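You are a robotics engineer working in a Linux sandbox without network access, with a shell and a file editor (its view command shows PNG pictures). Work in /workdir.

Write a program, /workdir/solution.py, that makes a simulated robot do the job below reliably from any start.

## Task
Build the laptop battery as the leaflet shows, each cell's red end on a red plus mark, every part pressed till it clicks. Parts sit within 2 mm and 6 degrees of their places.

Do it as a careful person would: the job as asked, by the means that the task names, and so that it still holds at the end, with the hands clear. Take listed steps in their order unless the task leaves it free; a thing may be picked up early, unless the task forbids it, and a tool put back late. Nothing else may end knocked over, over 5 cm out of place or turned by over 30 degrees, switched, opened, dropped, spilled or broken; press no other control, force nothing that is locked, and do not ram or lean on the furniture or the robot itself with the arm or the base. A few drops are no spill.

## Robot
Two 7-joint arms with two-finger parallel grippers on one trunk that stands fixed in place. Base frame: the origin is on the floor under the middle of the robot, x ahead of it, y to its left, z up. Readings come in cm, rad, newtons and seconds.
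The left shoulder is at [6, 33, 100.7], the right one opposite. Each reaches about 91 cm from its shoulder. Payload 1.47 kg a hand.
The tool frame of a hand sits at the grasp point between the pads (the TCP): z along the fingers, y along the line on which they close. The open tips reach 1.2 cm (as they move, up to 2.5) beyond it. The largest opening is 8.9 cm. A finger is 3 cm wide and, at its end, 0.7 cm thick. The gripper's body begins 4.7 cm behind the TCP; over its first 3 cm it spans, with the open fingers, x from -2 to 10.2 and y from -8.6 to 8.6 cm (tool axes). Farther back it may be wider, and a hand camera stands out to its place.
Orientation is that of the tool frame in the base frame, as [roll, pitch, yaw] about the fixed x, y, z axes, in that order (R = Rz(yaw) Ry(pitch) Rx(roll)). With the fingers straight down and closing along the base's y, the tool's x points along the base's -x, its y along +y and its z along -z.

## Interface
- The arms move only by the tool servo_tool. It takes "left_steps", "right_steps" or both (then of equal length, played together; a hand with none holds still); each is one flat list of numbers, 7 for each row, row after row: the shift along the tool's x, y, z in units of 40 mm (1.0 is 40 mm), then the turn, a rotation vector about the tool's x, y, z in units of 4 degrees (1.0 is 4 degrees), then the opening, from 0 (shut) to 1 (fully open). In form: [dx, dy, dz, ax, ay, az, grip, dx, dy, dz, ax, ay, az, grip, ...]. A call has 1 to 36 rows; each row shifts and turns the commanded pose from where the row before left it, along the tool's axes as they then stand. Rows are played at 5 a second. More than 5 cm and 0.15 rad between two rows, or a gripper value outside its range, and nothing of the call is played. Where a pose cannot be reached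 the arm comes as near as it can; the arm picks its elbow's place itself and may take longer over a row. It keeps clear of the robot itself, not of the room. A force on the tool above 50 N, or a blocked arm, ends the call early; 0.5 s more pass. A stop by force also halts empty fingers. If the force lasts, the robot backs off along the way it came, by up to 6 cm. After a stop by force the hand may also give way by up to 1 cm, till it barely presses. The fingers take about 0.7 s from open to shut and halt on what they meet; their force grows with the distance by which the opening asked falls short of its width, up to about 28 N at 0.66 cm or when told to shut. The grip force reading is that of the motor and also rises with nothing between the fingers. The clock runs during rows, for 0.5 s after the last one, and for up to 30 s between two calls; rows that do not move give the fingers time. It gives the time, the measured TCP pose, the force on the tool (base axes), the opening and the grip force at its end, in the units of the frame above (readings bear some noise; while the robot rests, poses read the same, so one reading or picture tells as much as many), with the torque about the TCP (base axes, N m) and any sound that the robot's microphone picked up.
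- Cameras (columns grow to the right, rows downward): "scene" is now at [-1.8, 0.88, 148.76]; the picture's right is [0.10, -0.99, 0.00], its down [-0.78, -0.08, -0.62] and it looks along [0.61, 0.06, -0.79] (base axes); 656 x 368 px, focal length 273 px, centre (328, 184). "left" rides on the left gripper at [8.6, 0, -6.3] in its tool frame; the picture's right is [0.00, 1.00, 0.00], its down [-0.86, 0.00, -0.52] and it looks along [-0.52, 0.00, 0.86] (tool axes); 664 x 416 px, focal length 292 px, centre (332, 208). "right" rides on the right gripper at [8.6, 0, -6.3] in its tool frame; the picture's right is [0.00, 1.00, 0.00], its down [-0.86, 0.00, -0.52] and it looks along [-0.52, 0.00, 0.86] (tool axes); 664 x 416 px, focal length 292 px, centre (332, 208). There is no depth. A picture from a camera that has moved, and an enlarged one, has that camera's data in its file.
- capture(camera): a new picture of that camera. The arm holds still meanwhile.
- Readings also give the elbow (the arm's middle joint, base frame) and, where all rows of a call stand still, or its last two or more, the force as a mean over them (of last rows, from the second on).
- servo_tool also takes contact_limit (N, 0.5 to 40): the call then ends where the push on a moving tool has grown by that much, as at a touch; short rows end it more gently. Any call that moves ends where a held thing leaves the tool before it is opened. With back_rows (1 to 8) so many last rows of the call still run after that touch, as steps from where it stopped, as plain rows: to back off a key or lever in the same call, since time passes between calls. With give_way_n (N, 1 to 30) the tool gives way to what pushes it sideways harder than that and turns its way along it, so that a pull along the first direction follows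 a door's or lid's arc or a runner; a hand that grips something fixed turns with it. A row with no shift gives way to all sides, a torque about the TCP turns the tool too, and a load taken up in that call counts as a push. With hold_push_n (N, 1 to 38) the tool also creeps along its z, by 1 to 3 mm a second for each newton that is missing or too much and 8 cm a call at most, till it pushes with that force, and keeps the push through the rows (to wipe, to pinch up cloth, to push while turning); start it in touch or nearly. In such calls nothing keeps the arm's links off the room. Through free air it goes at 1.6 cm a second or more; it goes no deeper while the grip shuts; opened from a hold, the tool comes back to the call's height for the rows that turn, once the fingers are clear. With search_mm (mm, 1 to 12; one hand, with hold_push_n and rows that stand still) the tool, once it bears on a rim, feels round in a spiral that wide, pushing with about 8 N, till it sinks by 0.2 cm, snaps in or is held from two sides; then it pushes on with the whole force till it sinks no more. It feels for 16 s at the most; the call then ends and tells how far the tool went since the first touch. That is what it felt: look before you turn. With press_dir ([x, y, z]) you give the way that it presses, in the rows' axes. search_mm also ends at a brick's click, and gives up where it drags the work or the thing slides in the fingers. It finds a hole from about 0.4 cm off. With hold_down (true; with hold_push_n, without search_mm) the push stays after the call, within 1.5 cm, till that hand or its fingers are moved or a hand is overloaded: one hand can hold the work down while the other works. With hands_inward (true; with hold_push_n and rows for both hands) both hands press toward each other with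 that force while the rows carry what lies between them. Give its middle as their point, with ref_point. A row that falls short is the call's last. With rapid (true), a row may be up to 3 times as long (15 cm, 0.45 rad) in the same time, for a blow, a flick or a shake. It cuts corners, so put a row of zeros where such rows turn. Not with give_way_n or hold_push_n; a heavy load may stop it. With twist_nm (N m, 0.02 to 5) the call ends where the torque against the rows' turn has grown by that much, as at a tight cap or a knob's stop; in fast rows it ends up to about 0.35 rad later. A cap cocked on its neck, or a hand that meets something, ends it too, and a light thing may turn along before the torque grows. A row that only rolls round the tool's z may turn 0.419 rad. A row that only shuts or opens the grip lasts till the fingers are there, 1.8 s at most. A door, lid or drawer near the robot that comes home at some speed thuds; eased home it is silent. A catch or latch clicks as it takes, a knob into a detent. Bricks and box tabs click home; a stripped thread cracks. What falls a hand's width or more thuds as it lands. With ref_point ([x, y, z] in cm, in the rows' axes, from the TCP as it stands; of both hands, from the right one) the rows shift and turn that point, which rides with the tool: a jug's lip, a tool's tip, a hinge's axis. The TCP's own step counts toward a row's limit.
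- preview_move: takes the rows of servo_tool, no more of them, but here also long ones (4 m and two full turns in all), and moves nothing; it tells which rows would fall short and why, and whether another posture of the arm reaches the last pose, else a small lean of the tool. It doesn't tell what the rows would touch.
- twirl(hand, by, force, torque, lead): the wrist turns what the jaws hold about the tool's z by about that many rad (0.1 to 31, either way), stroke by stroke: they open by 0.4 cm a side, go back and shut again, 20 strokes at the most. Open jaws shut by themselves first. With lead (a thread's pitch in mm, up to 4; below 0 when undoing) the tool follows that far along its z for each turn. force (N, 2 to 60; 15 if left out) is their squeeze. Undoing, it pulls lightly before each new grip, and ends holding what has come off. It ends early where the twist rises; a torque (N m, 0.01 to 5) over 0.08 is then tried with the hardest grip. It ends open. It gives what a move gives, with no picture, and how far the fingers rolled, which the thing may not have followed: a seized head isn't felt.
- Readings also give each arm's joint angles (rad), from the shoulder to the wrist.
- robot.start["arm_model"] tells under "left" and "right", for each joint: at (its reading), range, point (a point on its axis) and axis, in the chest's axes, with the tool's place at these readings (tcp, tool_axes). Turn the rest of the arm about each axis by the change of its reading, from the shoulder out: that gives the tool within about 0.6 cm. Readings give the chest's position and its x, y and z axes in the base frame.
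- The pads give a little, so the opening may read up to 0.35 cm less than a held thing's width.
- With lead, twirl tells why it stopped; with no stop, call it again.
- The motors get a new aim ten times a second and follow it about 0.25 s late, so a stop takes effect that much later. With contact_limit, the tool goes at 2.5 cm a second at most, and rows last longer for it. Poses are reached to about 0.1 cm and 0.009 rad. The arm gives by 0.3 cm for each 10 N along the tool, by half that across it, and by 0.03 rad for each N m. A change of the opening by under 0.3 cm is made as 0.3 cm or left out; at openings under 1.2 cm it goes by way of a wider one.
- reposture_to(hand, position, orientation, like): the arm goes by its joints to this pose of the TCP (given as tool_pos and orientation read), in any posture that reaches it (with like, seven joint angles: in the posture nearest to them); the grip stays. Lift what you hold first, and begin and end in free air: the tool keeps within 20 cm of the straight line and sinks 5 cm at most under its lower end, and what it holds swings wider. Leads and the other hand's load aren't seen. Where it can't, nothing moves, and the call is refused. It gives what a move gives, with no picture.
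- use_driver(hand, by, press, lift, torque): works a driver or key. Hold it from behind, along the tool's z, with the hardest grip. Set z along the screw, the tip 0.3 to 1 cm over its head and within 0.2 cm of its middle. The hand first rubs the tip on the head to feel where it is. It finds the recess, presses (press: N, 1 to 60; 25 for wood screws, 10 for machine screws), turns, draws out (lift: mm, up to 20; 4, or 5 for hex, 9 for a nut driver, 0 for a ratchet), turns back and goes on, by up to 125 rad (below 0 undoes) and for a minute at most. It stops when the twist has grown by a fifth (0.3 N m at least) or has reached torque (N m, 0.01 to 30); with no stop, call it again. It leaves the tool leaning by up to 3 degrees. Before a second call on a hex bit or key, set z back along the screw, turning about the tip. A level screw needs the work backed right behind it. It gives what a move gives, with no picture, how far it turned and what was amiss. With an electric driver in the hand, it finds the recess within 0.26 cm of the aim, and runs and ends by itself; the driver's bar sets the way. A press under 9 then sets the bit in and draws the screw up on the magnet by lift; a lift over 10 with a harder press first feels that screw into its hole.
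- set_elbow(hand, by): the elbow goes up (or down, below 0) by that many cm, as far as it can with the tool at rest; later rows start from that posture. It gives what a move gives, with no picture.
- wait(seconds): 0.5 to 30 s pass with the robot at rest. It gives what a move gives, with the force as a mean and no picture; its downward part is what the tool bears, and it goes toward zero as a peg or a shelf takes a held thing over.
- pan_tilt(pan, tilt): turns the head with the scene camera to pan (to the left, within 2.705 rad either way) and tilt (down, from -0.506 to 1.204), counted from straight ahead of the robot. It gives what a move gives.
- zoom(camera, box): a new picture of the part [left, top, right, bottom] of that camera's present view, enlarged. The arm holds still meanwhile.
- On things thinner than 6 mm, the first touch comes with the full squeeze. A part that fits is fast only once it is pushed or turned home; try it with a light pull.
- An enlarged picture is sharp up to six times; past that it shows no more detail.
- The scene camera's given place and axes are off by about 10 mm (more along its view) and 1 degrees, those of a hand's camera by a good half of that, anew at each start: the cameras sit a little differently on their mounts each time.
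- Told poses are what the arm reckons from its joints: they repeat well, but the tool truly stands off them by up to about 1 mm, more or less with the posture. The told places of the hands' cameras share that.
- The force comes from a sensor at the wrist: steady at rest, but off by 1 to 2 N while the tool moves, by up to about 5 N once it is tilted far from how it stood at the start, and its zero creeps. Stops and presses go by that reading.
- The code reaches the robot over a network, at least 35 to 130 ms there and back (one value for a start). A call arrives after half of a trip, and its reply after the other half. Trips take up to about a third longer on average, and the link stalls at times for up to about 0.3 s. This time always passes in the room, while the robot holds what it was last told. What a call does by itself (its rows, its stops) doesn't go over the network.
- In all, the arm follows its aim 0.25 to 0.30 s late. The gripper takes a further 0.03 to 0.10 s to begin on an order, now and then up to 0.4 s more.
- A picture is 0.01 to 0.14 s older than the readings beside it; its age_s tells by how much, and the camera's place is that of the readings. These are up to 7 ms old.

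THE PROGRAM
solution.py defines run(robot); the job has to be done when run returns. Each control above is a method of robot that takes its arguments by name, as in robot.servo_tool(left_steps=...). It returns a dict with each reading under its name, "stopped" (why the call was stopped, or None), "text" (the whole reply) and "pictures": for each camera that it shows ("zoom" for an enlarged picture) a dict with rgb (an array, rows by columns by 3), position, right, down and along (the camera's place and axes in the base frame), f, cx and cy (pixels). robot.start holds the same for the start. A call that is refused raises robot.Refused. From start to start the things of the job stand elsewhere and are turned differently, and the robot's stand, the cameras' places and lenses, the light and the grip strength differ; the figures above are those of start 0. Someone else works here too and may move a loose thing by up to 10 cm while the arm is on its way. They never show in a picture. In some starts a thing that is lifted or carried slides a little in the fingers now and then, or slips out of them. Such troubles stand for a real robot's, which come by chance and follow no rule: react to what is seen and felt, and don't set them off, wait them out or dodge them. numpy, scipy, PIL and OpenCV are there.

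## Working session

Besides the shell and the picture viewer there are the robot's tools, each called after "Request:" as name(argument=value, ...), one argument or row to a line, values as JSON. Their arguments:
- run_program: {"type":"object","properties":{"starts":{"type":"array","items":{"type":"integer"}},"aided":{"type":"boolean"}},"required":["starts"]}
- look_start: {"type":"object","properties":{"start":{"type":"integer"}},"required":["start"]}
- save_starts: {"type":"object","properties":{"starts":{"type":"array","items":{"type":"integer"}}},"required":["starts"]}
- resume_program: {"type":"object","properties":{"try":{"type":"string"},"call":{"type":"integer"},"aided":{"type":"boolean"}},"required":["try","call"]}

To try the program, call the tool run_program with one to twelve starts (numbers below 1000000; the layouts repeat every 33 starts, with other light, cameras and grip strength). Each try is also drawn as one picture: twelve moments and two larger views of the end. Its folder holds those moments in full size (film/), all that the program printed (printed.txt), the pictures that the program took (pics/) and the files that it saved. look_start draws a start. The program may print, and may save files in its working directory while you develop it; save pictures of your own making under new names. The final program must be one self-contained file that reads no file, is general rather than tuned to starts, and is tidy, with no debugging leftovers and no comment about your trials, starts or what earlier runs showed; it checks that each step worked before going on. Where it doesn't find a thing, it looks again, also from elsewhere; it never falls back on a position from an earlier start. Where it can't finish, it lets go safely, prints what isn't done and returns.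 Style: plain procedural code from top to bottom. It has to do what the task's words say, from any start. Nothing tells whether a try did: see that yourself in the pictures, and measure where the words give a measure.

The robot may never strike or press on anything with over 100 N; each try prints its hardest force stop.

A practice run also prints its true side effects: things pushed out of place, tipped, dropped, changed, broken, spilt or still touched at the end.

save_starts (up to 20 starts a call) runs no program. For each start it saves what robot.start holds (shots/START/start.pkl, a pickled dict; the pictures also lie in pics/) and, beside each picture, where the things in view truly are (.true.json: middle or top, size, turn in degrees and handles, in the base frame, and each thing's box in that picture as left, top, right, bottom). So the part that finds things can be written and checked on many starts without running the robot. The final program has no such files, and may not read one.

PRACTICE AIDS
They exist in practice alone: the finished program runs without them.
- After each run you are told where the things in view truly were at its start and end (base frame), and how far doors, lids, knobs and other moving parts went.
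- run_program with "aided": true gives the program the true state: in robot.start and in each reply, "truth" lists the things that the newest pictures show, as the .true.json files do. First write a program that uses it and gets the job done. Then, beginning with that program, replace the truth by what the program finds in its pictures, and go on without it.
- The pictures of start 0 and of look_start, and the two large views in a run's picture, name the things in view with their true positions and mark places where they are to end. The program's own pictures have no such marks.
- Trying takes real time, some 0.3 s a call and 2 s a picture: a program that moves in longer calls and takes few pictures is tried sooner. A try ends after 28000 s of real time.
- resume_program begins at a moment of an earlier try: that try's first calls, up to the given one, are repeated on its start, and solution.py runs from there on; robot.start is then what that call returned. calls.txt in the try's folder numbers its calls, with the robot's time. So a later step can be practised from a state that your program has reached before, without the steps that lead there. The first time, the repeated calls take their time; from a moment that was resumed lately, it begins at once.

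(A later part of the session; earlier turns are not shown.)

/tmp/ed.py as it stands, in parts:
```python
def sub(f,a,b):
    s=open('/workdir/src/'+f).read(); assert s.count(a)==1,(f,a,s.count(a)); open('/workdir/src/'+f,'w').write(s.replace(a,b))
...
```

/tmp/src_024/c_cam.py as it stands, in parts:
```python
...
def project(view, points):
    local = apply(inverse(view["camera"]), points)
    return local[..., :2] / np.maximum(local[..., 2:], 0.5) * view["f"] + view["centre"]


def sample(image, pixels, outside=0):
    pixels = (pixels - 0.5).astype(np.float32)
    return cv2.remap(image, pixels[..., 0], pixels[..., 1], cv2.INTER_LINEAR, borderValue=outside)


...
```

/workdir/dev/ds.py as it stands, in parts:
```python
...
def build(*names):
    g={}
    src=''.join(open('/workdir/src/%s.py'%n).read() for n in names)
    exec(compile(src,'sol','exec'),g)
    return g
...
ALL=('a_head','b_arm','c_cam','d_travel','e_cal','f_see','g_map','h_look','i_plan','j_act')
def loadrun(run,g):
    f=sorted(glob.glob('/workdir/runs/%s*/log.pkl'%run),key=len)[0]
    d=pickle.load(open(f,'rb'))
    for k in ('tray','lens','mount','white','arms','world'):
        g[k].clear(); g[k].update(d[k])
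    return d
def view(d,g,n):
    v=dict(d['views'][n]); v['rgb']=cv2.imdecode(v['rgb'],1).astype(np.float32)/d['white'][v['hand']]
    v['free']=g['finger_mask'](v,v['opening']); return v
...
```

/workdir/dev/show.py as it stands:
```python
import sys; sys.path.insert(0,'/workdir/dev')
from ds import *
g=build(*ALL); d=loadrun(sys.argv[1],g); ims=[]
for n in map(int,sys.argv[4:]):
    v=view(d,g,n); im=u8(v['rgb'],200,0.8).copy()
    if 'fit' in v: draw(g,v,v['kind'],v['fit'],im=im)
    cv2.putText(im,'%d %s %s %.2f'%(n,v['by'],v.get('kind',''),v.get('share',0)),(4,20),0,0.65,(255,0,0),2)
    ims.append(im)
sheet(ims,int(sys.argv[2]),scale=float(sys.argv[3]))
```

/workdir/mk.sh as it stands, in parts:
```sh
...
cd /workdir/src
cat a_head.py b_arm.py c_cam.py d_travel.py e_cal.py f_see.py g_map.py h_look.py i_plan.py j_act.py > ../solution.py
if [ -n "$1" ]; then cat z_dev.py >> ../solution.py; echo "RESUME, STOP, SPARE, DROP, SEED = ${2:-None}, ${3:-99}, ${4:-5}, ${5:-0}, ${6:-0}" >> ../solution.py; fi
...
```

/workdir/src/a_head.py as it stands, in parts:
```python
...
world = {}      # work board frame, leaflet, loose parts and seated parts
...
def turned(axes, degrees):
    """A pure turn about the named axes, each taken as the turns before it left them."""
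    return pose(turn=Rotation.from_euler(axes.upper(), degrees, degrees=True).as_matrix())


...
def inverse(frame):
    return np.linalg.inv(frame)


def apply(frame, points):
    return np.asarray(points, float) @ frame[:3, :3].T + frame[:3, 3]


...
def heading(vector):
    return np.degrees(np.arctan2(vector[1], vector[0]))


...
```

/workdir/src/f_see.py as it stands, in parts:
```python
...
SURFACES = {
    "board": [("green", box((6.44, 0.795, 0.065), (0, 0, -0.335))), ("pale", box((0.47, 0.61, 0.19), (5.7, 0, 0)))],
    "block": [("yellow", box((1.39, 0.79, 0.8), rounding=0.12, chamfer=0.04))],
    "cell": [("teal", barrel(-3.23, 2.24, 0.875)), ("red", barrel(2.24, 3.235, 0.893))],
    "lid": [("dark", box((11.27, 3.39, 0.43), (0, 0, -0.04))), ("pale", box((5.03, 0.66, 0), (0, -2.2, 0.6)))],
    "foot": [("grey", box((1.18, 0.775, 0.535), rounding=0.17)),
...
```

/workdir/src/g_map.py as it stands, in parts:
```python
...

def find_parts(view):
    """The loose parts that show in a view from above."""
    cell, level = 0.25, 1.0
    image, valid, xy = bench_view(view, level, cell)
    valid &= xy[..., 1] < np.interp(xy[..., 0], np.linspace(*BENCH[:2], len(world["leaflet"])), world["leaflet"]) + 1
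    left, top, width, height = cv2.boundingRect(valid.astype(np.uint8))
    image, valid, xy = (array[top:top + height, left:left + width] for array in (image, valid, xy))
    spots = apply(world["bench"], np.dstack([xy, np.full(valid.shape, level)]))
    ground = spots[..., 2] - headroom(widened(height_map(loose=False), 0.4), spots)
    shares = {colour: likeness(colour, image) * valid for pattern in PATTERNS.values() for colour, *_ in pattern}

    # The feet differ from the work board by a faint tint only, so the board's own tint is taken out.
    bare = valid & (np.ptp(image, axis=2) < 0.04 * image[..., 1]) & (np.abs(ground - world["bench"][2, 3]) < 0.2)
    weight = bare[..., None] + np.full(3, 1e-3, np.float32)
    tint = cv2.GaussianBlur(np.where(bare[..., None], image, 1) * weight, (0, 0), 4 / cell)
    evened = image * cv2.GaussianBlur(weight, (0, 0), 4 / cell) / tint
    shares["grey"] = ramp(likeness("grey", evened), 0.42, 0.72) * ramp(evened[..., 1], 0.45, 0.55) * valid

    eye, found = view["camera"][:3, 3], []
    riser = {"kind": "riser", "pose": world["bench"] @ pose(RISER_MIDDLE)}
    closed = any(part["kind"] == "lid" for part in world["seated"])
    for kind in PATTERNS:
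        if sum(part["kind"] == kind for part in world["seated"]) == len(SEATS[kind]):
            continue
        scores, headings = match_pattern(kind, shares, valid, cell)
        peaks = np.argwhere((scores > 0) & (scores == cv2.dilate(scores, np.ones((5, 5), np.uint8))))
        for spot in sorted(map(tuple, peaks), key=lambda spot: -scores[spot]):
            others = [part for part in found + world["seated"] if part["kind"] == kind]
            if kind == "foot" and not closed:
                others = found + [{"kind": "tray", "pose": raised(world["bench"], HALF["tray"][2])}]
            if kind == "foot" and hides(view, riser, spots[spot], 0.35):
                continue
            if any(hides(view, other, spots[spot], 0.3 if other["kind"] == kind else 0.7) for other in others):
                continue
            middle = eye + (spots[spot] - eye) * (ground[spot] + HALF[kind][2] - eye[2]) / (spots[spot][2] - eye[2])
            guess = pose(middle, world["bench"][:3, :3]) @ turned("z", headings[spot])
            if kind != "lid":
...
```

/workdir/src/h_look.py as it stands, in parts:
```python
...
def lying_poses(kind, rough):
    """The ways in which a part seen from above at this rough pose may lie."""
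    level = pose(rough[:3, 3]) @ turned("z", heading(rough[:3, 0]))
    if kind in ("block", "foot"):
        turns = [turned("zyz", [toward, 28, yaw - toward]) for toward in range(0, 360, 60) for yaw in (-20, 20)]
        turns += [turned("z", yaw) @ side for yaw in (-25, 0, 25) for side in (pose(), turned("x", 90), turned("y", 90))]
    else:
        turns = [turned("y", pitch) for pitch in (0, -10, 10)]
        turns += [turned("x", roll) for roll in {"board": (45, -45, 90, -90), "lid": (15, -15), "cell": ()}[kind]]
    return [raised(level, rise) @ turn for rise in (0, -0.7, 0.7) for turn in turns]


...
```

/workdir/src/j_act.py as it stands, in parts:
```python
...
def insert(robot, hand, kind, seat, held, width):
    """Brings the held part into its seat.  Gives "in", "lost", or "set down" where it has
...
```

```bash
cd /workdir; cat > /tmp/nat.py <<'E'
import glob,re
n=0
for f in sorted(glob.glob('runs/0*/printed.txt')):
    L=open(f).read().split('\n')
    if not any('== step' in l for l in L): continue
    n+=1; step=''; picks=0
    for i,l in enumerate(L):
        if '== step' in l: step=l[7:]
        if 'pick ok' in l: picks+=1; tp=l[:6]
        if ('LOST' in l and 'TESTDROP' not in L[i-1]) or ('STOPPED' in l and ('left the' in l or 'slip' in l)):
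            print(f.split('/')[1],step,'pick#',picks,tp,l[:130])
print(n)
E
python3 /tmp/nat.py
```

```text
015_start0 == step 4 cell call 262 pick# 5 [ 440] [ 441]    STOPPED stopped (left hand): the held thing left the tool; the commanded pose is now the measured one
015_start0 == step 4 cell call 262 pick# 5 [ 440] [ 441]  insert LOST
017_start1 == step 10 foot call 550 pick# 11 [ 817] [ 819]    STOPPED stopped (left hand): the held thing left the tool; the commanded pose is now the measured one
017_start1 == step 10 foot call 550 pick# 11 [ 817] [ 823]  insert LOST
017_start9 == step 10 foot call 532 pick# 11 [ 782] [ 783]    STOPPED stopped (left hand): the held thing left the tool; the commanded pose is now the measured one
017_start9 == step 10 foot call 532 pick# 11 [ 782] [ 787]  insert LOST
021_start18 == step 3 cell call 302 pick# 4 [ 449] [ 451]    STOPPED stopped (right hand): the held thing left the tool; the commanded pose is now the measured one
021_start18 == step 3 cell call 302 pick# 4 [ 449] [ 451]  insert LOST
021_start18 == step 4 cell call 380 pick# 5 [ 497] [ 562]    STOPPED stopped in row 6 (left hand): the held thing left the tool; the commanded pose is now the measured one
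021_start18 == step 4 cell call 380 pick# 6 [ 562] [ 564]  insert LOST
024_start37 == step 8 lid call 504 pick# 10 [ 728] [ 730]    STOPPED stopped (left hand): the held thing left the tool; the commanded pose is now the measured one
024_start37 == step 8 lid call 504 pick# 10 [ 728] [ 730]  insert LOST
024_start37 == step 10 foot call 623 pick# 12 [ 892] [ 899]    STOPPED stopped in row 8 (right hand): the held thing left the tool; the commanded pose is now the measured one
024_start38 == step 5 cell call 472 pick# 9 [ 639] [ 705]    STOPPED stopped in row 6 (left hand): the held thing left the tool; the commanded pose is now the measured one
024_start38 == step 5 cell call 472 pick# 11 [ 756] [ 758]    STOPPED stopped (left hand): the held thing left the tool; the commanded pose is now the measured one
024_start38 == step 5 cell call 472 pick# 11 [ 756] [ 758]  insert LOST
025_start39 == step 0 board call 97 pick# 1 [ 290] [ 295]    STOPPED stopped in row 7 (right hand): the held thing left the tool; the commanded pose is now the measured one
029_start45 == step 2 cell call 294 pick# 7 [ 504] [ 505]    STOPPED stopped in row 6 (left hand): the held thing left the tool; the commanded pose is now the measured one
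029_start45 == step 2 cell call 294 pick# 7 [ 504] [ 505]  insert LOST
029_start45 == step 4 cell call 460 pick# 10 [ 693] [ 694]    STOPPED stopped in row 5 (left hand): the held thing left the tool; the commanded pose is now the measured one
029_start49 == step 0 board call 75 pick# 1 [ 133] [ 134]    STOPPED stopped in row 4 (left hand): the held thing left the tool; the commanded pose is now the measured one
029_start50 == step 6 cell call 516 pick# 10 [ 782] [ 784]    STOPPED stopped in row 1 (left hand): the held thing left the tool; the commanded pose is now the measured one
029_start50 == step 6 cell call 516 pick# 10 [ 782] [ 834]    STOPPED stopped in row 6 (left hand): the held thing left the tool; the commanded pose is now the measured one
029_start50 == step 6 cell call 516 pick# 11 [ 834] [ 844]  insert LOST
50
```

```bash
cd /workdir; for s in 42 46 48 49; do echo "=== $s"; head -22 runs/029_start$s/printed.txt | cut -c1-190; done
```

```text
=== 42
[  85] prepared {'left': [51.48, 11.94, 74.75], 'right': [51.62, 12.07, 74.78]}
[ 106] SURVEY False ce ce ce bl li ce bo ce ce fo fo 
[ 106] == step 0 board call 75
[ 121] examine left board [41.9, 14.0, 75.9] v8 ERR [-0.06, -0.04, -0.05] yaw 0 tilt 0/3 sh 0.67
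[ 121]  plan left w1.6 gap0.6 lean3 roll-3 tip[1.4, 0.0, -0.27]
[ 136]  pick ok sh 0.76 shift [0.02, -0.0, 0.0] open 1.64 None
[ 141]    TESTDROP 0.5 True [0.1, -4.8, 3.6]
[ 141]  insert LOST
[ 165] SURVEY False ce ce fo li ce bo ce ce ce bl fo 
[ 185] examine left board [46.8, 13.4, 75.2] v17 ERR [-0.06, -0.1, -0.02] yaw -0 tilt 0/2 sh 0.63
[ 185]  plan NO PLAN
[ 205] examine left board [46.8, 13.4, 75.2] v21 ERR [-0.06, -0.11, -0.04] yaw -0 tilt 0/1 sh 0.64
[ 205]  plan NO PLAN
[ 227] examine left board [46.8, 13.4, 75.2] v25 ERR [-0.06, -0.12, -0.04] yaw -0 tilt 0/1 sh 0.63
[ 227]  plan NO PLAN
[ 248] examine left board [46.8, 13.4, 75.2] v29 ERR [-0.06, -0.1, -0.04] yaw -0 tilt 0/2 sh 0.63
[ 248]  plan NO PLAN
[ 268] examine left board [46.8, 13.4, 75.2] v33 ERR [-0.06, -0.1, -0.03] yaw -0 tilt 0/2 sh 0.63
[ 268]  plan NO PLAN
[ 288] examine left board [46.8, 13.4, 75.1] v37 ERR [-0.05, -0.11, -0.08] yaw -0 tilt 0/1 sh 0.62
[ 288]  plan NO PLAN
[ 307] examine left board [46.8, 13.4, 75.2] v41 ERR [-0.05, -0.11, -0.03] yaw -0 tilt 0/2 sh 0.63
=== 46
[  85] prepared {'left': [66.53, 7.13, 74.7], 'right': [66.44, 7.05, 74.75]}
[ 106] SURVEY False ce ce ce fo li bo ce ce ce bl fo 
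[ 106] == step 0 board call 75
[ 122] examine left board [57.0, 9.1, 75.7] v8 ERR [0.01, 0.08, -0.2] yaw 0 tilt 0/0 sh 0.67
[ 122]  plan left w1.6 gap0.6 lean0 roll0 tip[1.4, -0.0, -0.12]
[ 136]  pick ok sh 0.76 shift [0.0, 0.03, 0.0] open 1.59 None
[ 141]    TESTDROP 0.7 True [-0.1, -2.5, 3.7]
[ 141]  insert LOST
[ 162] SURVEY False ce ce li ce ce bo ce ce bl fo fo 
[ 183] examine left board [62.4, 9.6, 75.4] v17 ERR [0.73, 1.26, -0.24] yaw 0 tilt 90/90 sh 0.57
[ 183]  plan NO PLAN
[ 202] examine left board [62.4, 9.6, 75.4] v21 ERR [0.73, 1.26, -0.19] yaw 0 tilt 90/91 sh 0.55
[ 202]  plan NO PLAN
[ 222] examine left board [62.4, 9.5, 75.4] v25 ERR [0.73, 1.25, -0.2] yaw 0 tilt 90/90 sh 0.60
[ 222]  plan NO PLAN
[ 243] examine left board [62.4, 9.5, 75.4] v29 ERR [0.73, 1.24, -0.19] yaw 0 tilt 90/90 sh 0.56
[ 243]  plan NO PLAN
[ 263] examine left board [62.4, 9.6, 75.4] v33 ERR [0.73, 1.25, -0.18] yaw 0 tilt 90/90 sh 0.56
[ 263]  plan NO PLAN
[ 282] examine left board [62.4, 9.5, 75.4] v37 ERR [0.73, 1.24, -0.2] yaw 0 tilt 90/90 sh 0.59
[ 282]  plan NO PLAN
[ 302] examine left board [62.4, 9.6, 75.4] v41 ERR [0.71, 1.26, -0.21] yaw 0 tilt 90/91 sh 0.58
=== 48
[  88] prepared {'left': [51.38, -7.88, 74.75], 'right': [51.58, -8.04, 74.77]}
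[ 111] SURVEY False bl ce ce li ce fo bo ce ce ce fo 
[ 111] == step 0 board call 75
[ 131] examine right board [42.1, -6.0, 75.9] v8 ERR [0.08, -0.05, -0.04] yaw -0 tilt 0/1 sh 0.68
[ 131]  plan right w1.6 gap0.6 lean1 roll-1 tip[1.4, -0.0, -0.12]
[ 149]  pick ok sh 0.78 shift [-0.02, 0.04, -0.0] open 1.59 None
[ 155]    TESTDROP 0.7 True [-0.4, -2.8, 3.7]
[ 155]  insert LOST
[ 177] SURVEY False bl ce ce li ce fo bo ce ce ce fo 
[ 196] examine right board [47.4, -6.3, 75.8] v17 ERR [0.05, -0.03, 0.06] yaw -0 tilt 63/62 sh 0.72
[ 196]  plan NO PLAN
[ 216] examine right board [47.4, -6.4, 75.7] v21 ERR [0.03, -0.06, 0.02] yaw 0 tilt 63/61 sh 0.72
[ 216]  plan NO PLAN
[ 237] examine right board [47.4, -6.3, 75.7] v25 ERR [0.03, -0.05, 0.04] yaw 0 tilt 63/61 sh 0.68
[ 237]  plan NO PLAN
[ 258] examine right board [47.4, -6.3, 75.8] v29 ERR [0.03, -0.04, 0.07] yaw -0 tilt 63/58 sh 0.64
[ 258]  plan right w1.5 gap0.6 lean14 roll14 tip[0.7, 0.06, 0.04]
[ 279]  pick ok sh 0.64 shift [0.07, -0.06, -0.35] open 1.17 None
[ 290]   feel True over seat [-0.04, 0.02, 2.45] [-0.9, 0.2, 0.5]
[ 293]  insert SET DOWN
[ 311] examine left board [40.5, 8.5, 77.2] v34 FAILED sh 0.41
[ 337] SURVEY False ce ce ce fo fo li bl fo fo fo ce ce ce 
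=== 49
[  82] prepared {'left': [66.59, 1.96, 74.83], 'right': [66.36, 2.13, 74.74]}
[ 103] SURVEY False ce ce fo bl li ce bo ce ce ce fo 
[ 103] == step 0 board call 75
[ 119] examine left board [57.1, 4.0, 75.9] v8 ERR [0.06, -0.02, -0.0] yaw -0 tilt 0/2 sh 0.63
[ 119]  plan left w1.6 gap0.6 lean2 roll-2 tip[1.4, 0.0, -0.27]
[ 133]  pick ok sh 0.76 shift [0.06, -0.01, 0.0] open 1.6 None
[ 134]    STOPPED stopped in row 4 (left hand): the held thing left the tool; the commanded pose is now the measured one
[ 137]    TESTDROP 0.93 False [0.2, -0.3, 3.6]
[ 137]  insert LOST
[ 158] SURVEY False ce ce ce li ce ce fo bo ce bl fo 
[ 175] examine left board [61.4, 3.4, 75.2] v17 ERR [0.05, -0.07, 0.0] yaw -0 tilt 0/2 sh 0.65
[ 175]  plan NO PLAN
[ 194] examine left board [61.4, 3.4, 75.2] v21 ERR [0.04, -0.08, -0.01] yaw -1 tilt 0/1 sh 0.64
[ 194]  plan NO PLAN
[ 214] examine left board [61.5, 3.4, 75.2] v25 ERR [0.05, -0.07, -0.0] yaw -0 tilt 0/2 sh 0.66
[ 214]  plan NO PLAN
[ 233] examine left board [61.4, 3.4, 75.2] v29 ERR [0.05, -0.07, -0.01] yaw -0 tilt 0/2 sh 0.67
[ 233]  plan NO PLAN
[ 252] examine left board [61.5, 3.4, 75.2] v33 ERR [0.07, -0.09, -0.02] yaw -0 tilt 0/1 sh 0.67
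[ 252]  plan NO PLAN
[ 272] examine left board [61.5, 3.4, 75.2] v37 ERR [0.06, -0.07, -0.01] yaw -0 tilt 0/2 sh 0.66
[ 272]  plan NO PLAN
```

```bash
cd /workdir; python3 dev/show.py 029_start46 2 1 13 14 15 16 && cp pics/m.png pics/m46.png; python3 dev/show.py 029_start48 2 1 13 14 15 16 && cp pics/m.png pics/m48.png; grep -n "board" runs/029_start46/*.txt | grep -v printed | head; ls runs/029_start46
```

```text
calls.txt
film
film.png
log.pkl
pics
printed.txt
snap0.pkl
solution.py
```

View /workdir/pics/m46.png

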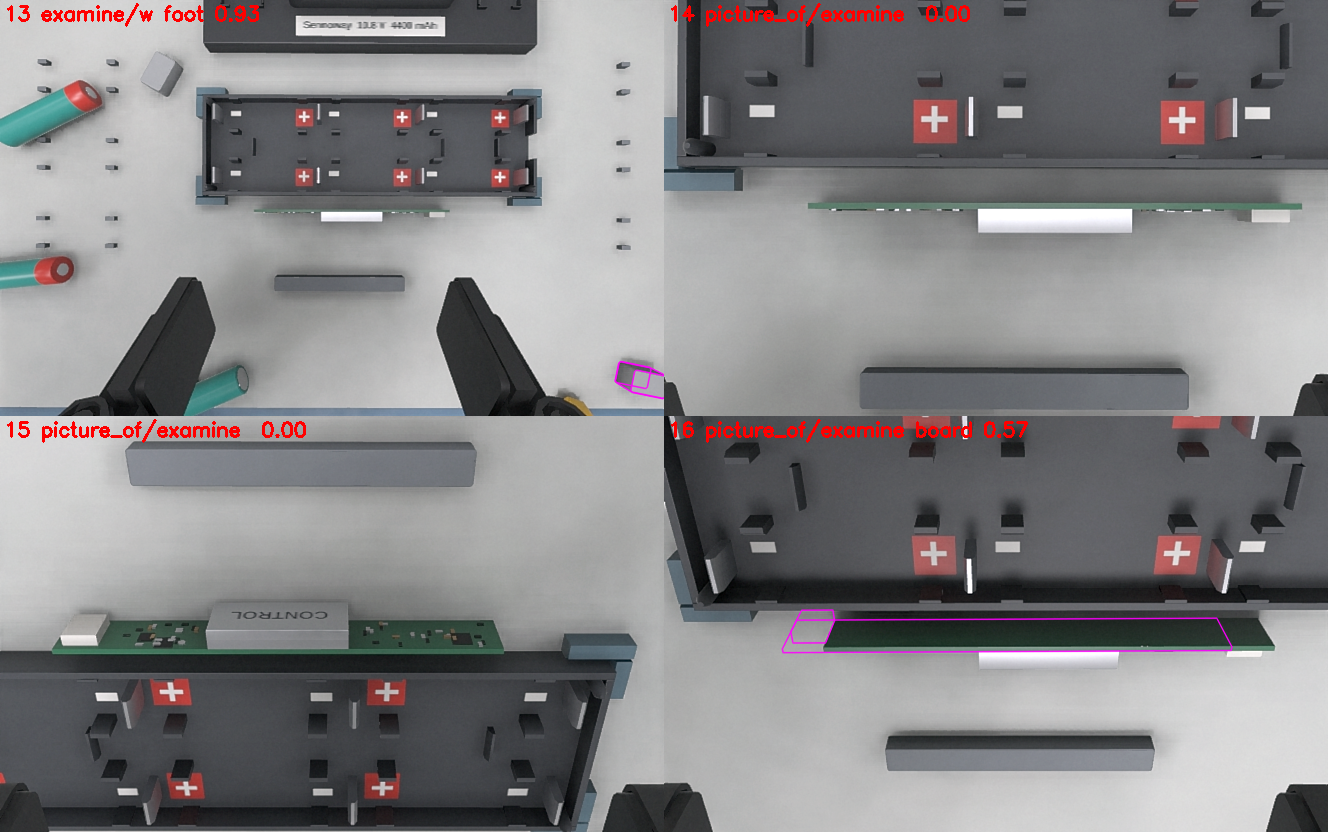

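View /workdir/pics/m48.png

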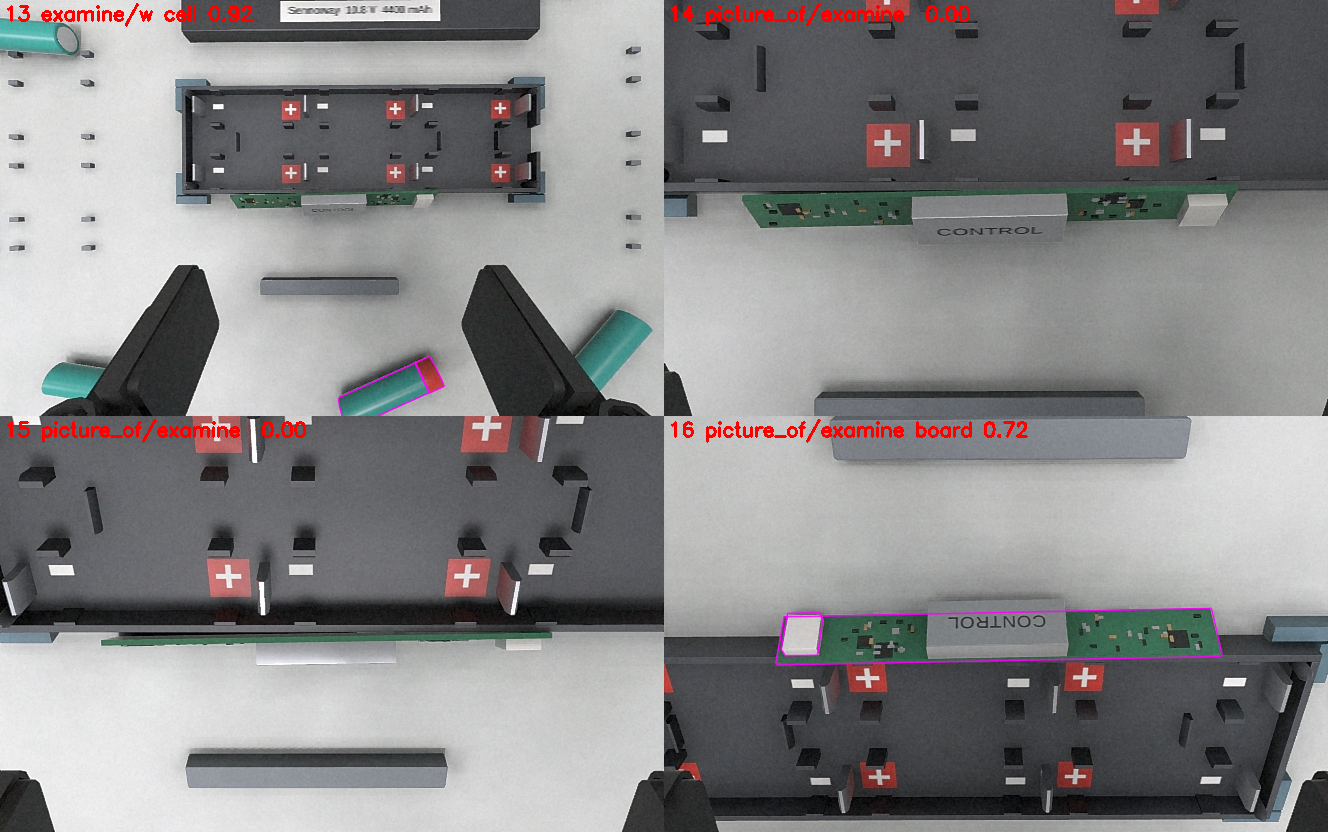

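```bash
cd /workdir; for s in 45 50; do echo "=== $s"; grep -n "== step\|TESTDROP\|FAILED\|NO PLAN\|LOST\|SET DOWN" runs/029_start$s/printed.txt | cut -c1-150 | tail -32 | head -22; done; python3 dev/show.py 029_start44 2 1 102 103 104 109; cp pics/m.png pics/m44.png; python3 dev/show.py 029_start43 2 1 60 61 62 63; cp pics/m.png pics/m43.png
```

```text
=== 45
45:[ 457]  insert LOST
51:[ 505]  insert LOST
62:[ 596] == step 3 cell call 412
72:[ 666] == step 4 cell call 460
77:[ 697]    TESTDROP 0.93 False [4.0, 2.5, 4.2]
78:[ 697]  insert LOST
89:[ 792] == step 5 cell call 547
93:[ 827]    TESTDROP 1.0 True [-6.9, -2.3, 3.9]
94:[ 827]  insert LOST
105:[ 909] == step 6 cell call 631
108:[ 944]  pick FAILED sh 0.86 shift [-0.03, -0.0, 0.0] open 3.0 None
109:[ 948] examine right cell [62.1, -23.4, 75.6] v105 FAILED sh 0.63
120:[1038] == step 7 cell call 717
124:[1068]    TESTDROP 0.7 True [9.3, 1.6, 4.0]
125:[1068]  insert LOST
127:[1095] examine right cell [53.0, -8.1, 76.6] v125 FAILED sh 0.24
129:[1126] examine right cell [53.0, -8.0, 76.6] v130 FAILED sh 0.24
131:[1190] examine right cell [51.3, -5.8, 75.9] v143 FAILED sh 0.19
133:[1218] examine right cell [53.0, -8.0, 76.6] v148 FAILED sh 0.24
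135:[1272] examine left cell [50.8, 4.6, 76.7] v159 FAILED sh 0.95
137:[1303] examine left cell [51.2, 7.5, 76.7] v164 FAILED sh 0.94
139:[1358] examine right cell [50.8, -3.6, 76.7] v175 FAILED sh 0.36
=== 50
30:[ 358] == step 2 cell call 244
34:[ 390]    TESTDROP 0.0 True [-13.4, -17.0, 3.9]
35:[ 390]  insert LOST
46:[ 481] == step 3 cell call 327
50:[ 518]    TESTDROP 0.5 True [11.6, -4.0, 5.6]
51:[ 518]  insert LOST
62:[ 608] == step 4 cell call 415
72:[ 684] == step 5 cell call 469
82:[ 753] == step 6 cell call 516
87:[ 788]    TESTDROP 0.5 False [-7.9, 5.9, 4.0]
88:[ 788]  insert LOST
94:[ 844]  insert LOST
105:[ 940] == step 7 cell call 642
109:[ 996]    TESTDROP 0.85 True [9.1, 0.7, 4.0]
110:[ 996]  insert LOST
112:[1021] examine left cell [56.1, 9.7, 76.8] v112 FAILED sh 0.20
114:[1060] examine left cell [55.1, 1.7, 76.9] v119 FAILED sh 0.19
116:[1114] examine left cell [56.0, 12.6, 76.8] v130 FAILED sh 0.28
118:[1154] examine left cell [55.1, 1.7, 76.9] v137 FAILED sh 0.18
120:[1207] examine left cell [56.2, 12.6, 76.8] v148 FAILED sh 0.28
122:[1246] examine left cell [55.1, 1.7, 76.9] v155 FAILED sh 0.17
124:[1305] examine left cell [56.3, 12.6, 76.8] v166 FAILED sh 0.28
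```

View /workdir/pics/m44.png

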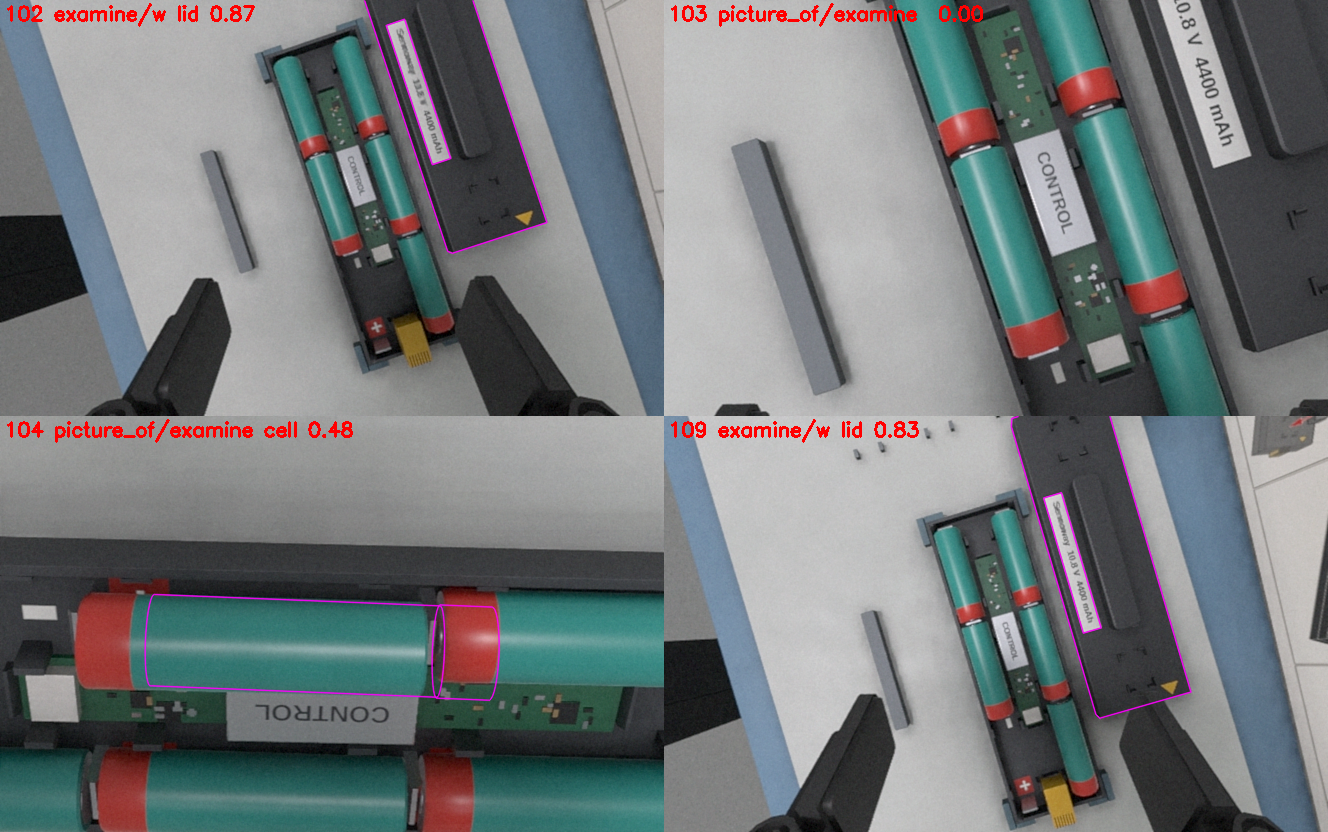

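View /workdir/pics/m43.png

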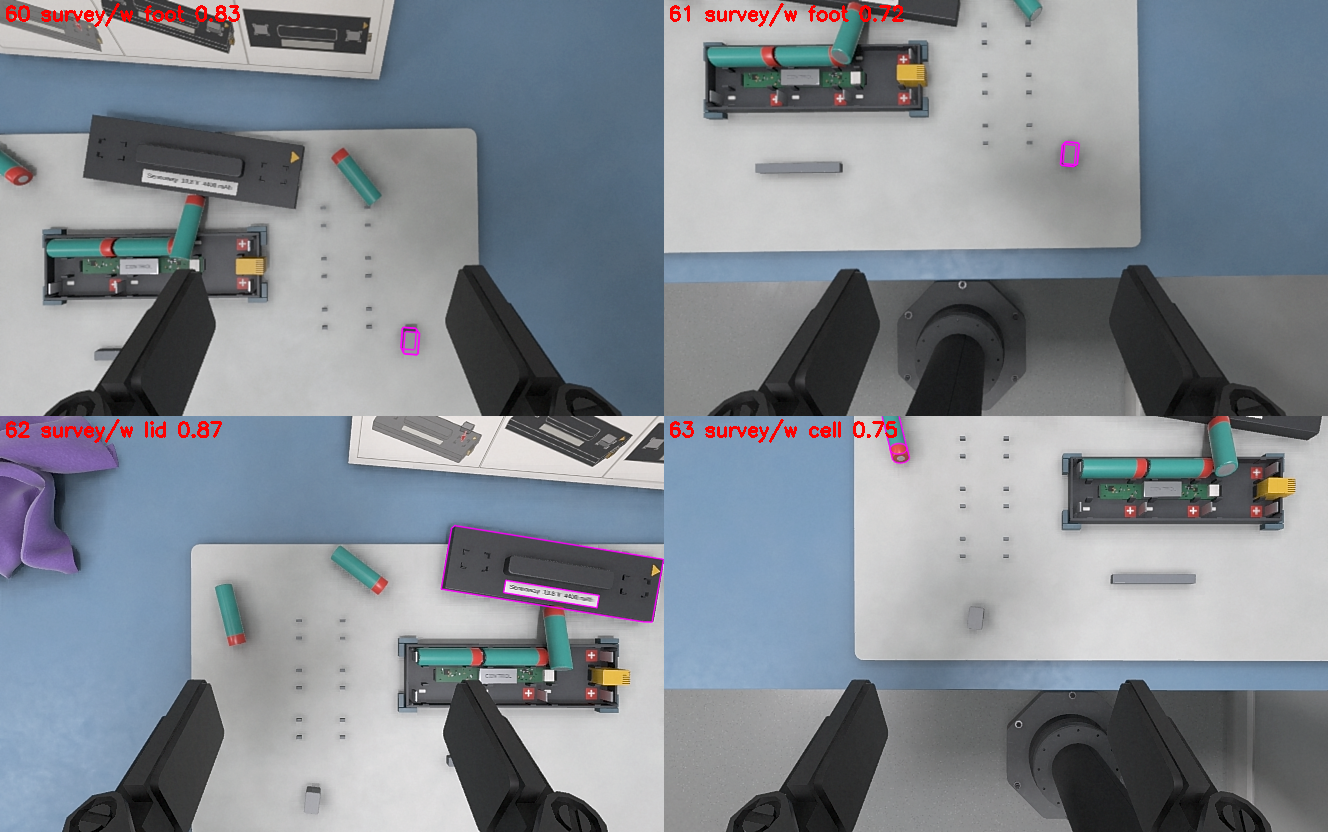

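```bash
cd /workdir; python3 dev/show.py 029_start45 3 0.7 122 123 124 140 141 142; cp pics/m.png pics/m45.png; python3 dev/show.py 029_start50 3 0.7 109 110 111 127 128 129; cp pics/m.png pics/m50.png; python3 -c "
import cv2,numpy as np
cv2.imwrite('pics/m.png',np.vstack([cv2.imread('pics/m45.png'),cv2.imread('pics/m50.png')]))"; cat /tmp/t2.py; cat /tmp/t4.py
```

```text
import sys,time; sys.path.insert(0,'/workdir/dev')
from ds import *
g=build(*ALL); d=loadrun(sys.argv[1],g); globals().update(g); kind=sys.argv[2]
print([p['kind'] for p in world['seated']])
fp=g['fit_part']
def w(k,guess,views,slack,reach=0.6,swell=0.001):
    r=fp(k,guess,views,slack,reach,swell)
    if k==kind: print('     guess',np.round(guess[:3,3],1),'%.0f'%heading(guess[:3,0]),'->',np.round(r[0][:3,3],1),'tilt %.0f'%angle(r[0][:3,2],(0,0,1)),'%.2f'%r[1])
    return r
g['fit_part']=w
for n in map(int,sys.argv[3:]):
    v=view(d,g,n)
    T=[t for t in v['truth'] or [] if t['name'].split()[-1]==kind and 'work' not in t['name']]
    print(n,v['by'],[(t['centre'],t['yaw'],t['tilt']) for t in T])
    f=g['find_parts'](v)
    print('  ',[(np.round(p['pose'][:3,3],1).tolist()) for p in f if p['kind']==kind])
import sys,time; sys.path.insert(0,'/workdir/dev')
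from ds import *
g=build(*ALL); d=loadrun(sys.argv[1],g); globals().update(g); kind=sys.argv[2]
top=view(d,g,int(sys.argv[3])); vs=[view(d,g,int(n)) for n in sys.argv[4:]]
print([(t['centre'],t['yaw'],t['tilt']) for t in vs[-1]['truth'] or [] if t['name'].split()[-1]==kind and 'work' not in t['name']])
for p in find_parts(top):
    if p['kind']==kind:
        t=time.time(); f,s=locate(kind,p['pose'],vs)
        print(np.round(p['pose'][:3,3],1),np.round(f[:3,3],2),'%.0f'%heading(f[:3,0]),np.round(f[2,:3],2),'%.2f'%s,'%.1fs'%(time.time()-t))
```

View /workdir/pics/m.png

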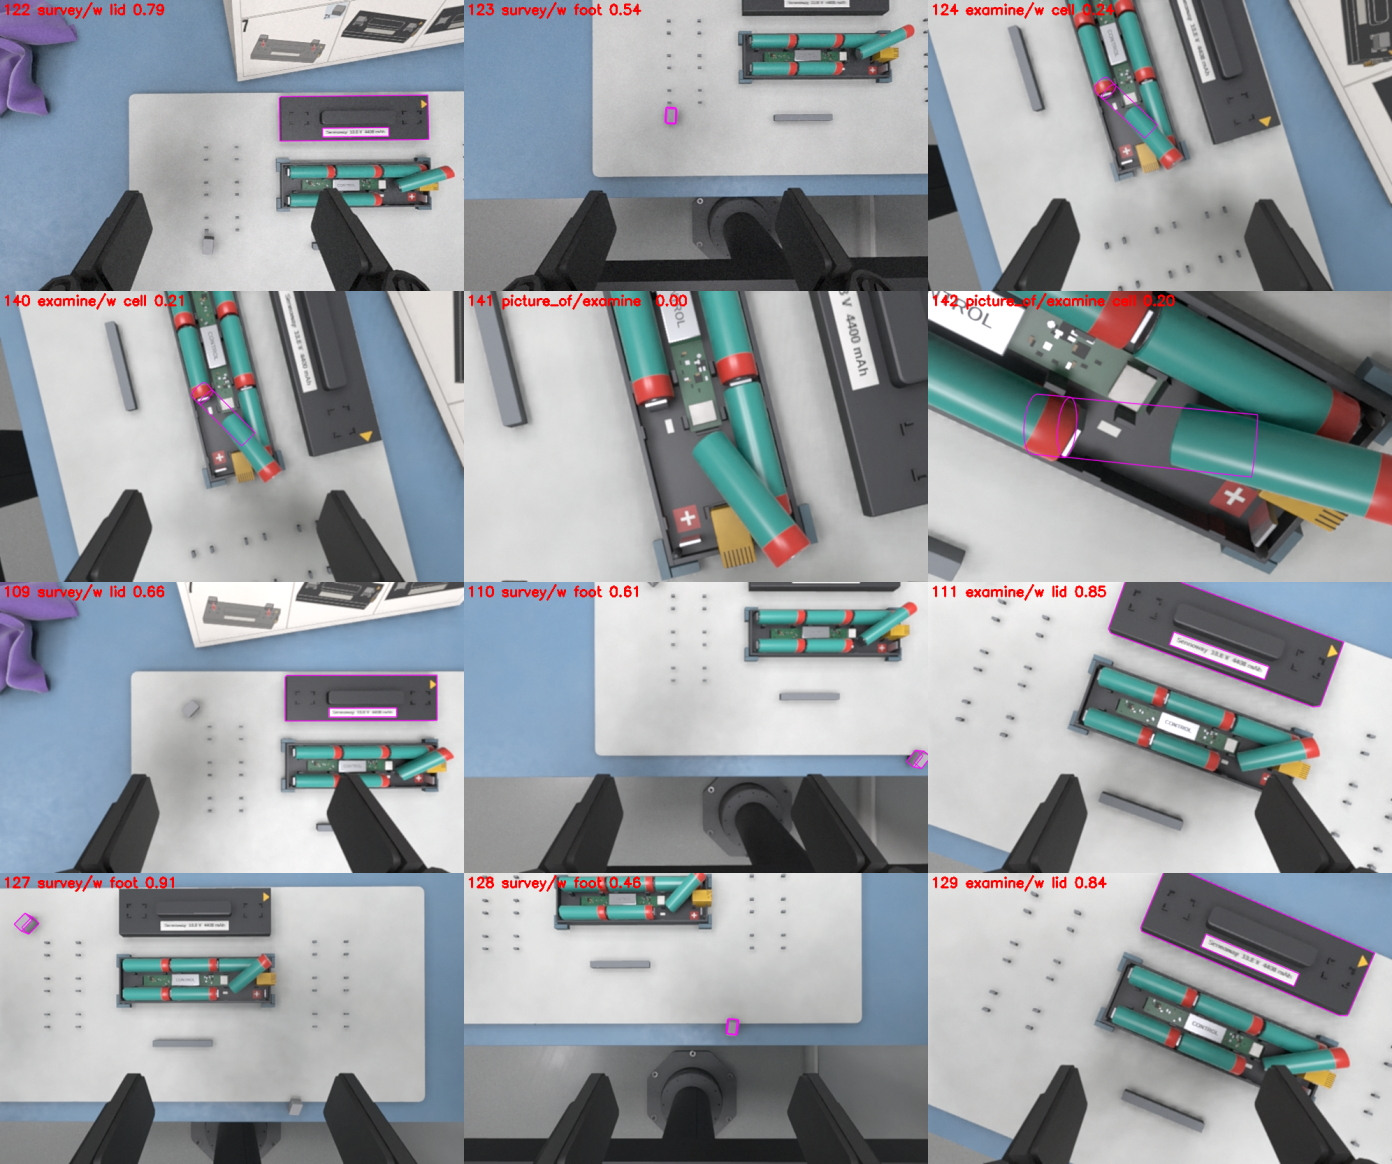

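```bash
cd /tmp; cp -r /workdir/src /tmp/src_029; cat > e30.py <<'E'
from ed import *
sub('g_map.py','''def find_parts(view):''','''def seated_cover(view, colours):
    """1 where the seated parts' surfaces of these colours lie in the view."""
    cover = np.zeros(view["free"].shape, np.float32)
    for part in world["seated"]:
        for colour, points in SURFACES[part["kind"]]:
            if colour in colours:
                pixels = project(view, apply(part["pose"], points * 1.1))
                cv2.fillConvexPoly(cover, cv2.convexHull(pixels.astype(np.int32)), 1)
    return cover


def find_parts(view):''')
sub('g_map.py','''
    # The feet differ''','''    # Colours that the seated parts account for are only half as telling of a loose cell.
    for colour, alike in (("teal", ("teal", "green")), ("red", ("red",))):
        shares[colour] *= 1 - 0.5 * sample(seated_cover(view, alike), project(view, spots))

    # The feet differ''')
sub('g_map.py','''            others = [part for part in found + world["seated"] if part["kind"] == kind]
''','''            others = [part for part in found + world["seated"] * (kind != "cell") if part["kind"] == kind]
''')
sub('h_look.py','''        turns = [turned("y", pitch) for pitch in (0, -10, 10)]
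''','''        turns = [turned("y", pitch) for pitch in (0, -10, 10) + (-22, 22, -34, 34) * (kind == "cell")]
''')
E
python3 e30.py; cat > t10.py <<'E'
import sys,time; sys.path.insert(0,'/workdir/dev')
from ds import *
g=build(*ALL); d=loadrun(sys.argv[1],g); globals().update(g); kind='cell'
import pickle
world['seated']=world['seated'][:int(sys.argv[2])]
mp=g['match_pattern']; S={}
def w(k,shares,valid,cell):
    r=mp(k,shares,valid,cell)
    if k==kind: S['s']=r[0]
    return r
g['match_pattern']=w
for n in map(int,sys.argv[3:]):
    v=view(d,g,n)
    T=[t for t in v['truth'] or [] if t['name'].split()[-1]==kind]
    loc=lambda p: np.round(apply(inverse(world['bench']),p),1).tolist()
    T=[(loc(t['centre']),round(t['yaw']-heading(world['bench'][:3,0]))%180) for t in T if min(np.linalg.norm(t['centre']-p['pose'][:3,3]) for p in world['seated'])>0.4]
    f=g['find_parts'](v); s=S['s']
    pk=np.sort(s[(s>0)&(s==cv2.dilate(s,np.ones((5,5),np.uint8)))])[::-1]
    print(n,v['by'],'T',T,'\n    F',[(loc(p['pose'][:3,3]),round(heading(p['pose'][:3,0])-heading(world['bench'][:3,0]))%360) for p in f if p['kind']==kind],np.round(pk,2)[:8])
E
python3 t10.py 029_start45 7 120 121 122 123 124 140;python3 t10.py 029_start50 7 107 108 109 110 111 127 128 129; python3 t10.py 029_start44 6 98 99 100 101 102 109; python3 t10.py 029_start43 4 60 61 62 63
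```

```text
120 survey/w T [([8.7, 1.0, 2.8], 23)] 
    F [([7.7, 0.4, 1.2], 20), ([5.8, 1.5, 3.1], 160)] [0.21 0.04]
121 survey/w T [([8.7, 1.0, 2.8], 23)] 
    F [([8.6, 0.6, 3.1], 34)] [0.25 0.05]
122 survey/w T [([8.7, 1.0, 2.8], 23)] 
    F [([9.9, 1.2, 2.8], 20), ([6.0, 0.7, 1.2], 160)] [0.45 0.14 0.11 0.09]
123 survey/w T [([8.7, 1.0, 2.8], 23)] 
    F [([10.3, 1.6, 1.9], 25), ([4.5, 0.1, 3.1], 160)] [0.42 0.09]
124 examine/w T [([8.7, 1.0, 2.8], 23)] 
    F [([8.4, 1.0, 3.0], 23), ([5.4, 1.2, 3.1], 160)] [0.43 0.05]
140 examine/w T [([8.7, 1.0, 2.8], 23)] 
    F [([8.7, 1.1, 3.1], 24)] [0.43 0.04]
107 survey/w T [([8.0, 0.6, 2.3], 37)] 
    F [] [0.21]
108 survey/w T [([8.0, 0.6, 2.3], 37)] 
    F [([8.2, 0.1, 3.1], 51), ([5.8, 0.3, 3.1], 160)] [0.27 0.02]
109 survey/w T [([8.0, 0.6, 2.3], 37)] 
    F [([8.4, 0.9, 2.8], 30), ([4.4, 1.5, 3.1], 160)] [0.4  0.13 0.07 0.06]
110 survey/w T [([8.0, 0.6, 2.3], 37)] 
    F [([9.1, 1.3, 2.5], 40), ([4.1, 0.1, 3.1], 150)] [0.38 0.14 0.05]
111 examine/w T [([8.0, 0.6, 2.3], 37)] 
    F [([8.3, 1.0, 3.1], 30), ([5.5, -0.9, 1.2], 200), ([4.7, 1.2, 3.1], 160)] [0.42 0.06 0.01]
127 survey/w T [([8.0, 0.6, 2.3], 37)] 
    F [([8.0, 0.5, 3.1], 39)] [0.24]
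128 survey/w T [([8.0, 0.6, 2.3], 37)] 
    F [([8.4, 0.5, 3.1], 47), ([5.4, -0.2, 3.1], 160)] [0.2  0.03]
129 examine/w T [([8.0, 0.6, 2.3], 37)] 
    F [([4.6, 2.0, 3.0], 180)] [0.35 0.02]
98 survey/w T [([-0.0, -2.1, 1.9], 0), ([-18.2, 14.2, 1.0], 27)] 
    F [([-0.4, -2.1, 1.2], 1)] [0.43 0.21]
99 survey/w T [([-0.0, -2.1, 1.9], 0), ([-18.2, 14.2, 1.0], 27)] 
    F [([-0.3, -2.0, 1.2], 0)] [0.46]
100 survey/w T [([-0.0, -2.1, 1.9], 0), ([-18.2, 14.2, 1.0], 27)] 
    F [([-18.3, 14.1, 0.9], 207)] [0.47 0.34]
101 survey/w T [([-0.0, -2.1, 1.9], 0), ([-18.2, 14.2, 1.0], 27)] 
    F [([0.4, -2.0, 1.2], 0)] [0.44 0.2 ]
102 examine/w T [([-0.0, -2.1, 1.9], 0), ([-18.2, 14.2, 1.0], 27)] 
    F [([-0.0, -2.2, 1.2], 0)] [0.42 0.21]
109 examine/w T [([-0.0, -2.1, 1.9], 0), ([-18.2, 14.2, 1.0], 27)] 
    F [([0.2, -2.3, 1.2], 0)] [0.44 0.23]
60 survey/w T [([-16.2, 11.3, 0.9], 143), ([4.4, 4.1, 1.9], 83), ([-30.1, 6.5, 0.9], 104), ([21.8, 9.1, 0.9], 128)] 
    F [([21.7, 9.2, 0.9], 128), ([3.8, 4.3, 0.9], 74)] [0.45 0.45]
61 survey/w T [([-16.2, 11.3, 0.9], 143), ([4.4, 4.1, 1.9], 83), ([-30.1, 6.5, 0.9], 104), ([21.8, 9.1, 0.9], 128)] 
    F [([3.9, 5.3, 0.9], 70)] [0.36]
62 survey/w T [([-16.2, 11.3, 0.9], 143), ([4.4, 4.1, 1.9], 83), ([-30.1, 6.5, 0.9], 104), ([21.8, 9.1, 0.9], 128)] 
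    F [([5.2, 4.2, 0.9], 96), ([-16.1, 11.4, 0.9], 323), ([-30.0, 6.5, 0.9], 284)] [0.47 0.45 0.43]
63 survey/w T [([-16.2, 11.3, 0.9], 143), ([4.4, 4.1, 1.9], 83), ([-30.1, 6.5, 0.9], 104), ([21.8, 9.1, 0.9], 128)] 
    F [([5.2, 5.0, 0.9], 99)] [0.28 0.26 0.11]
```

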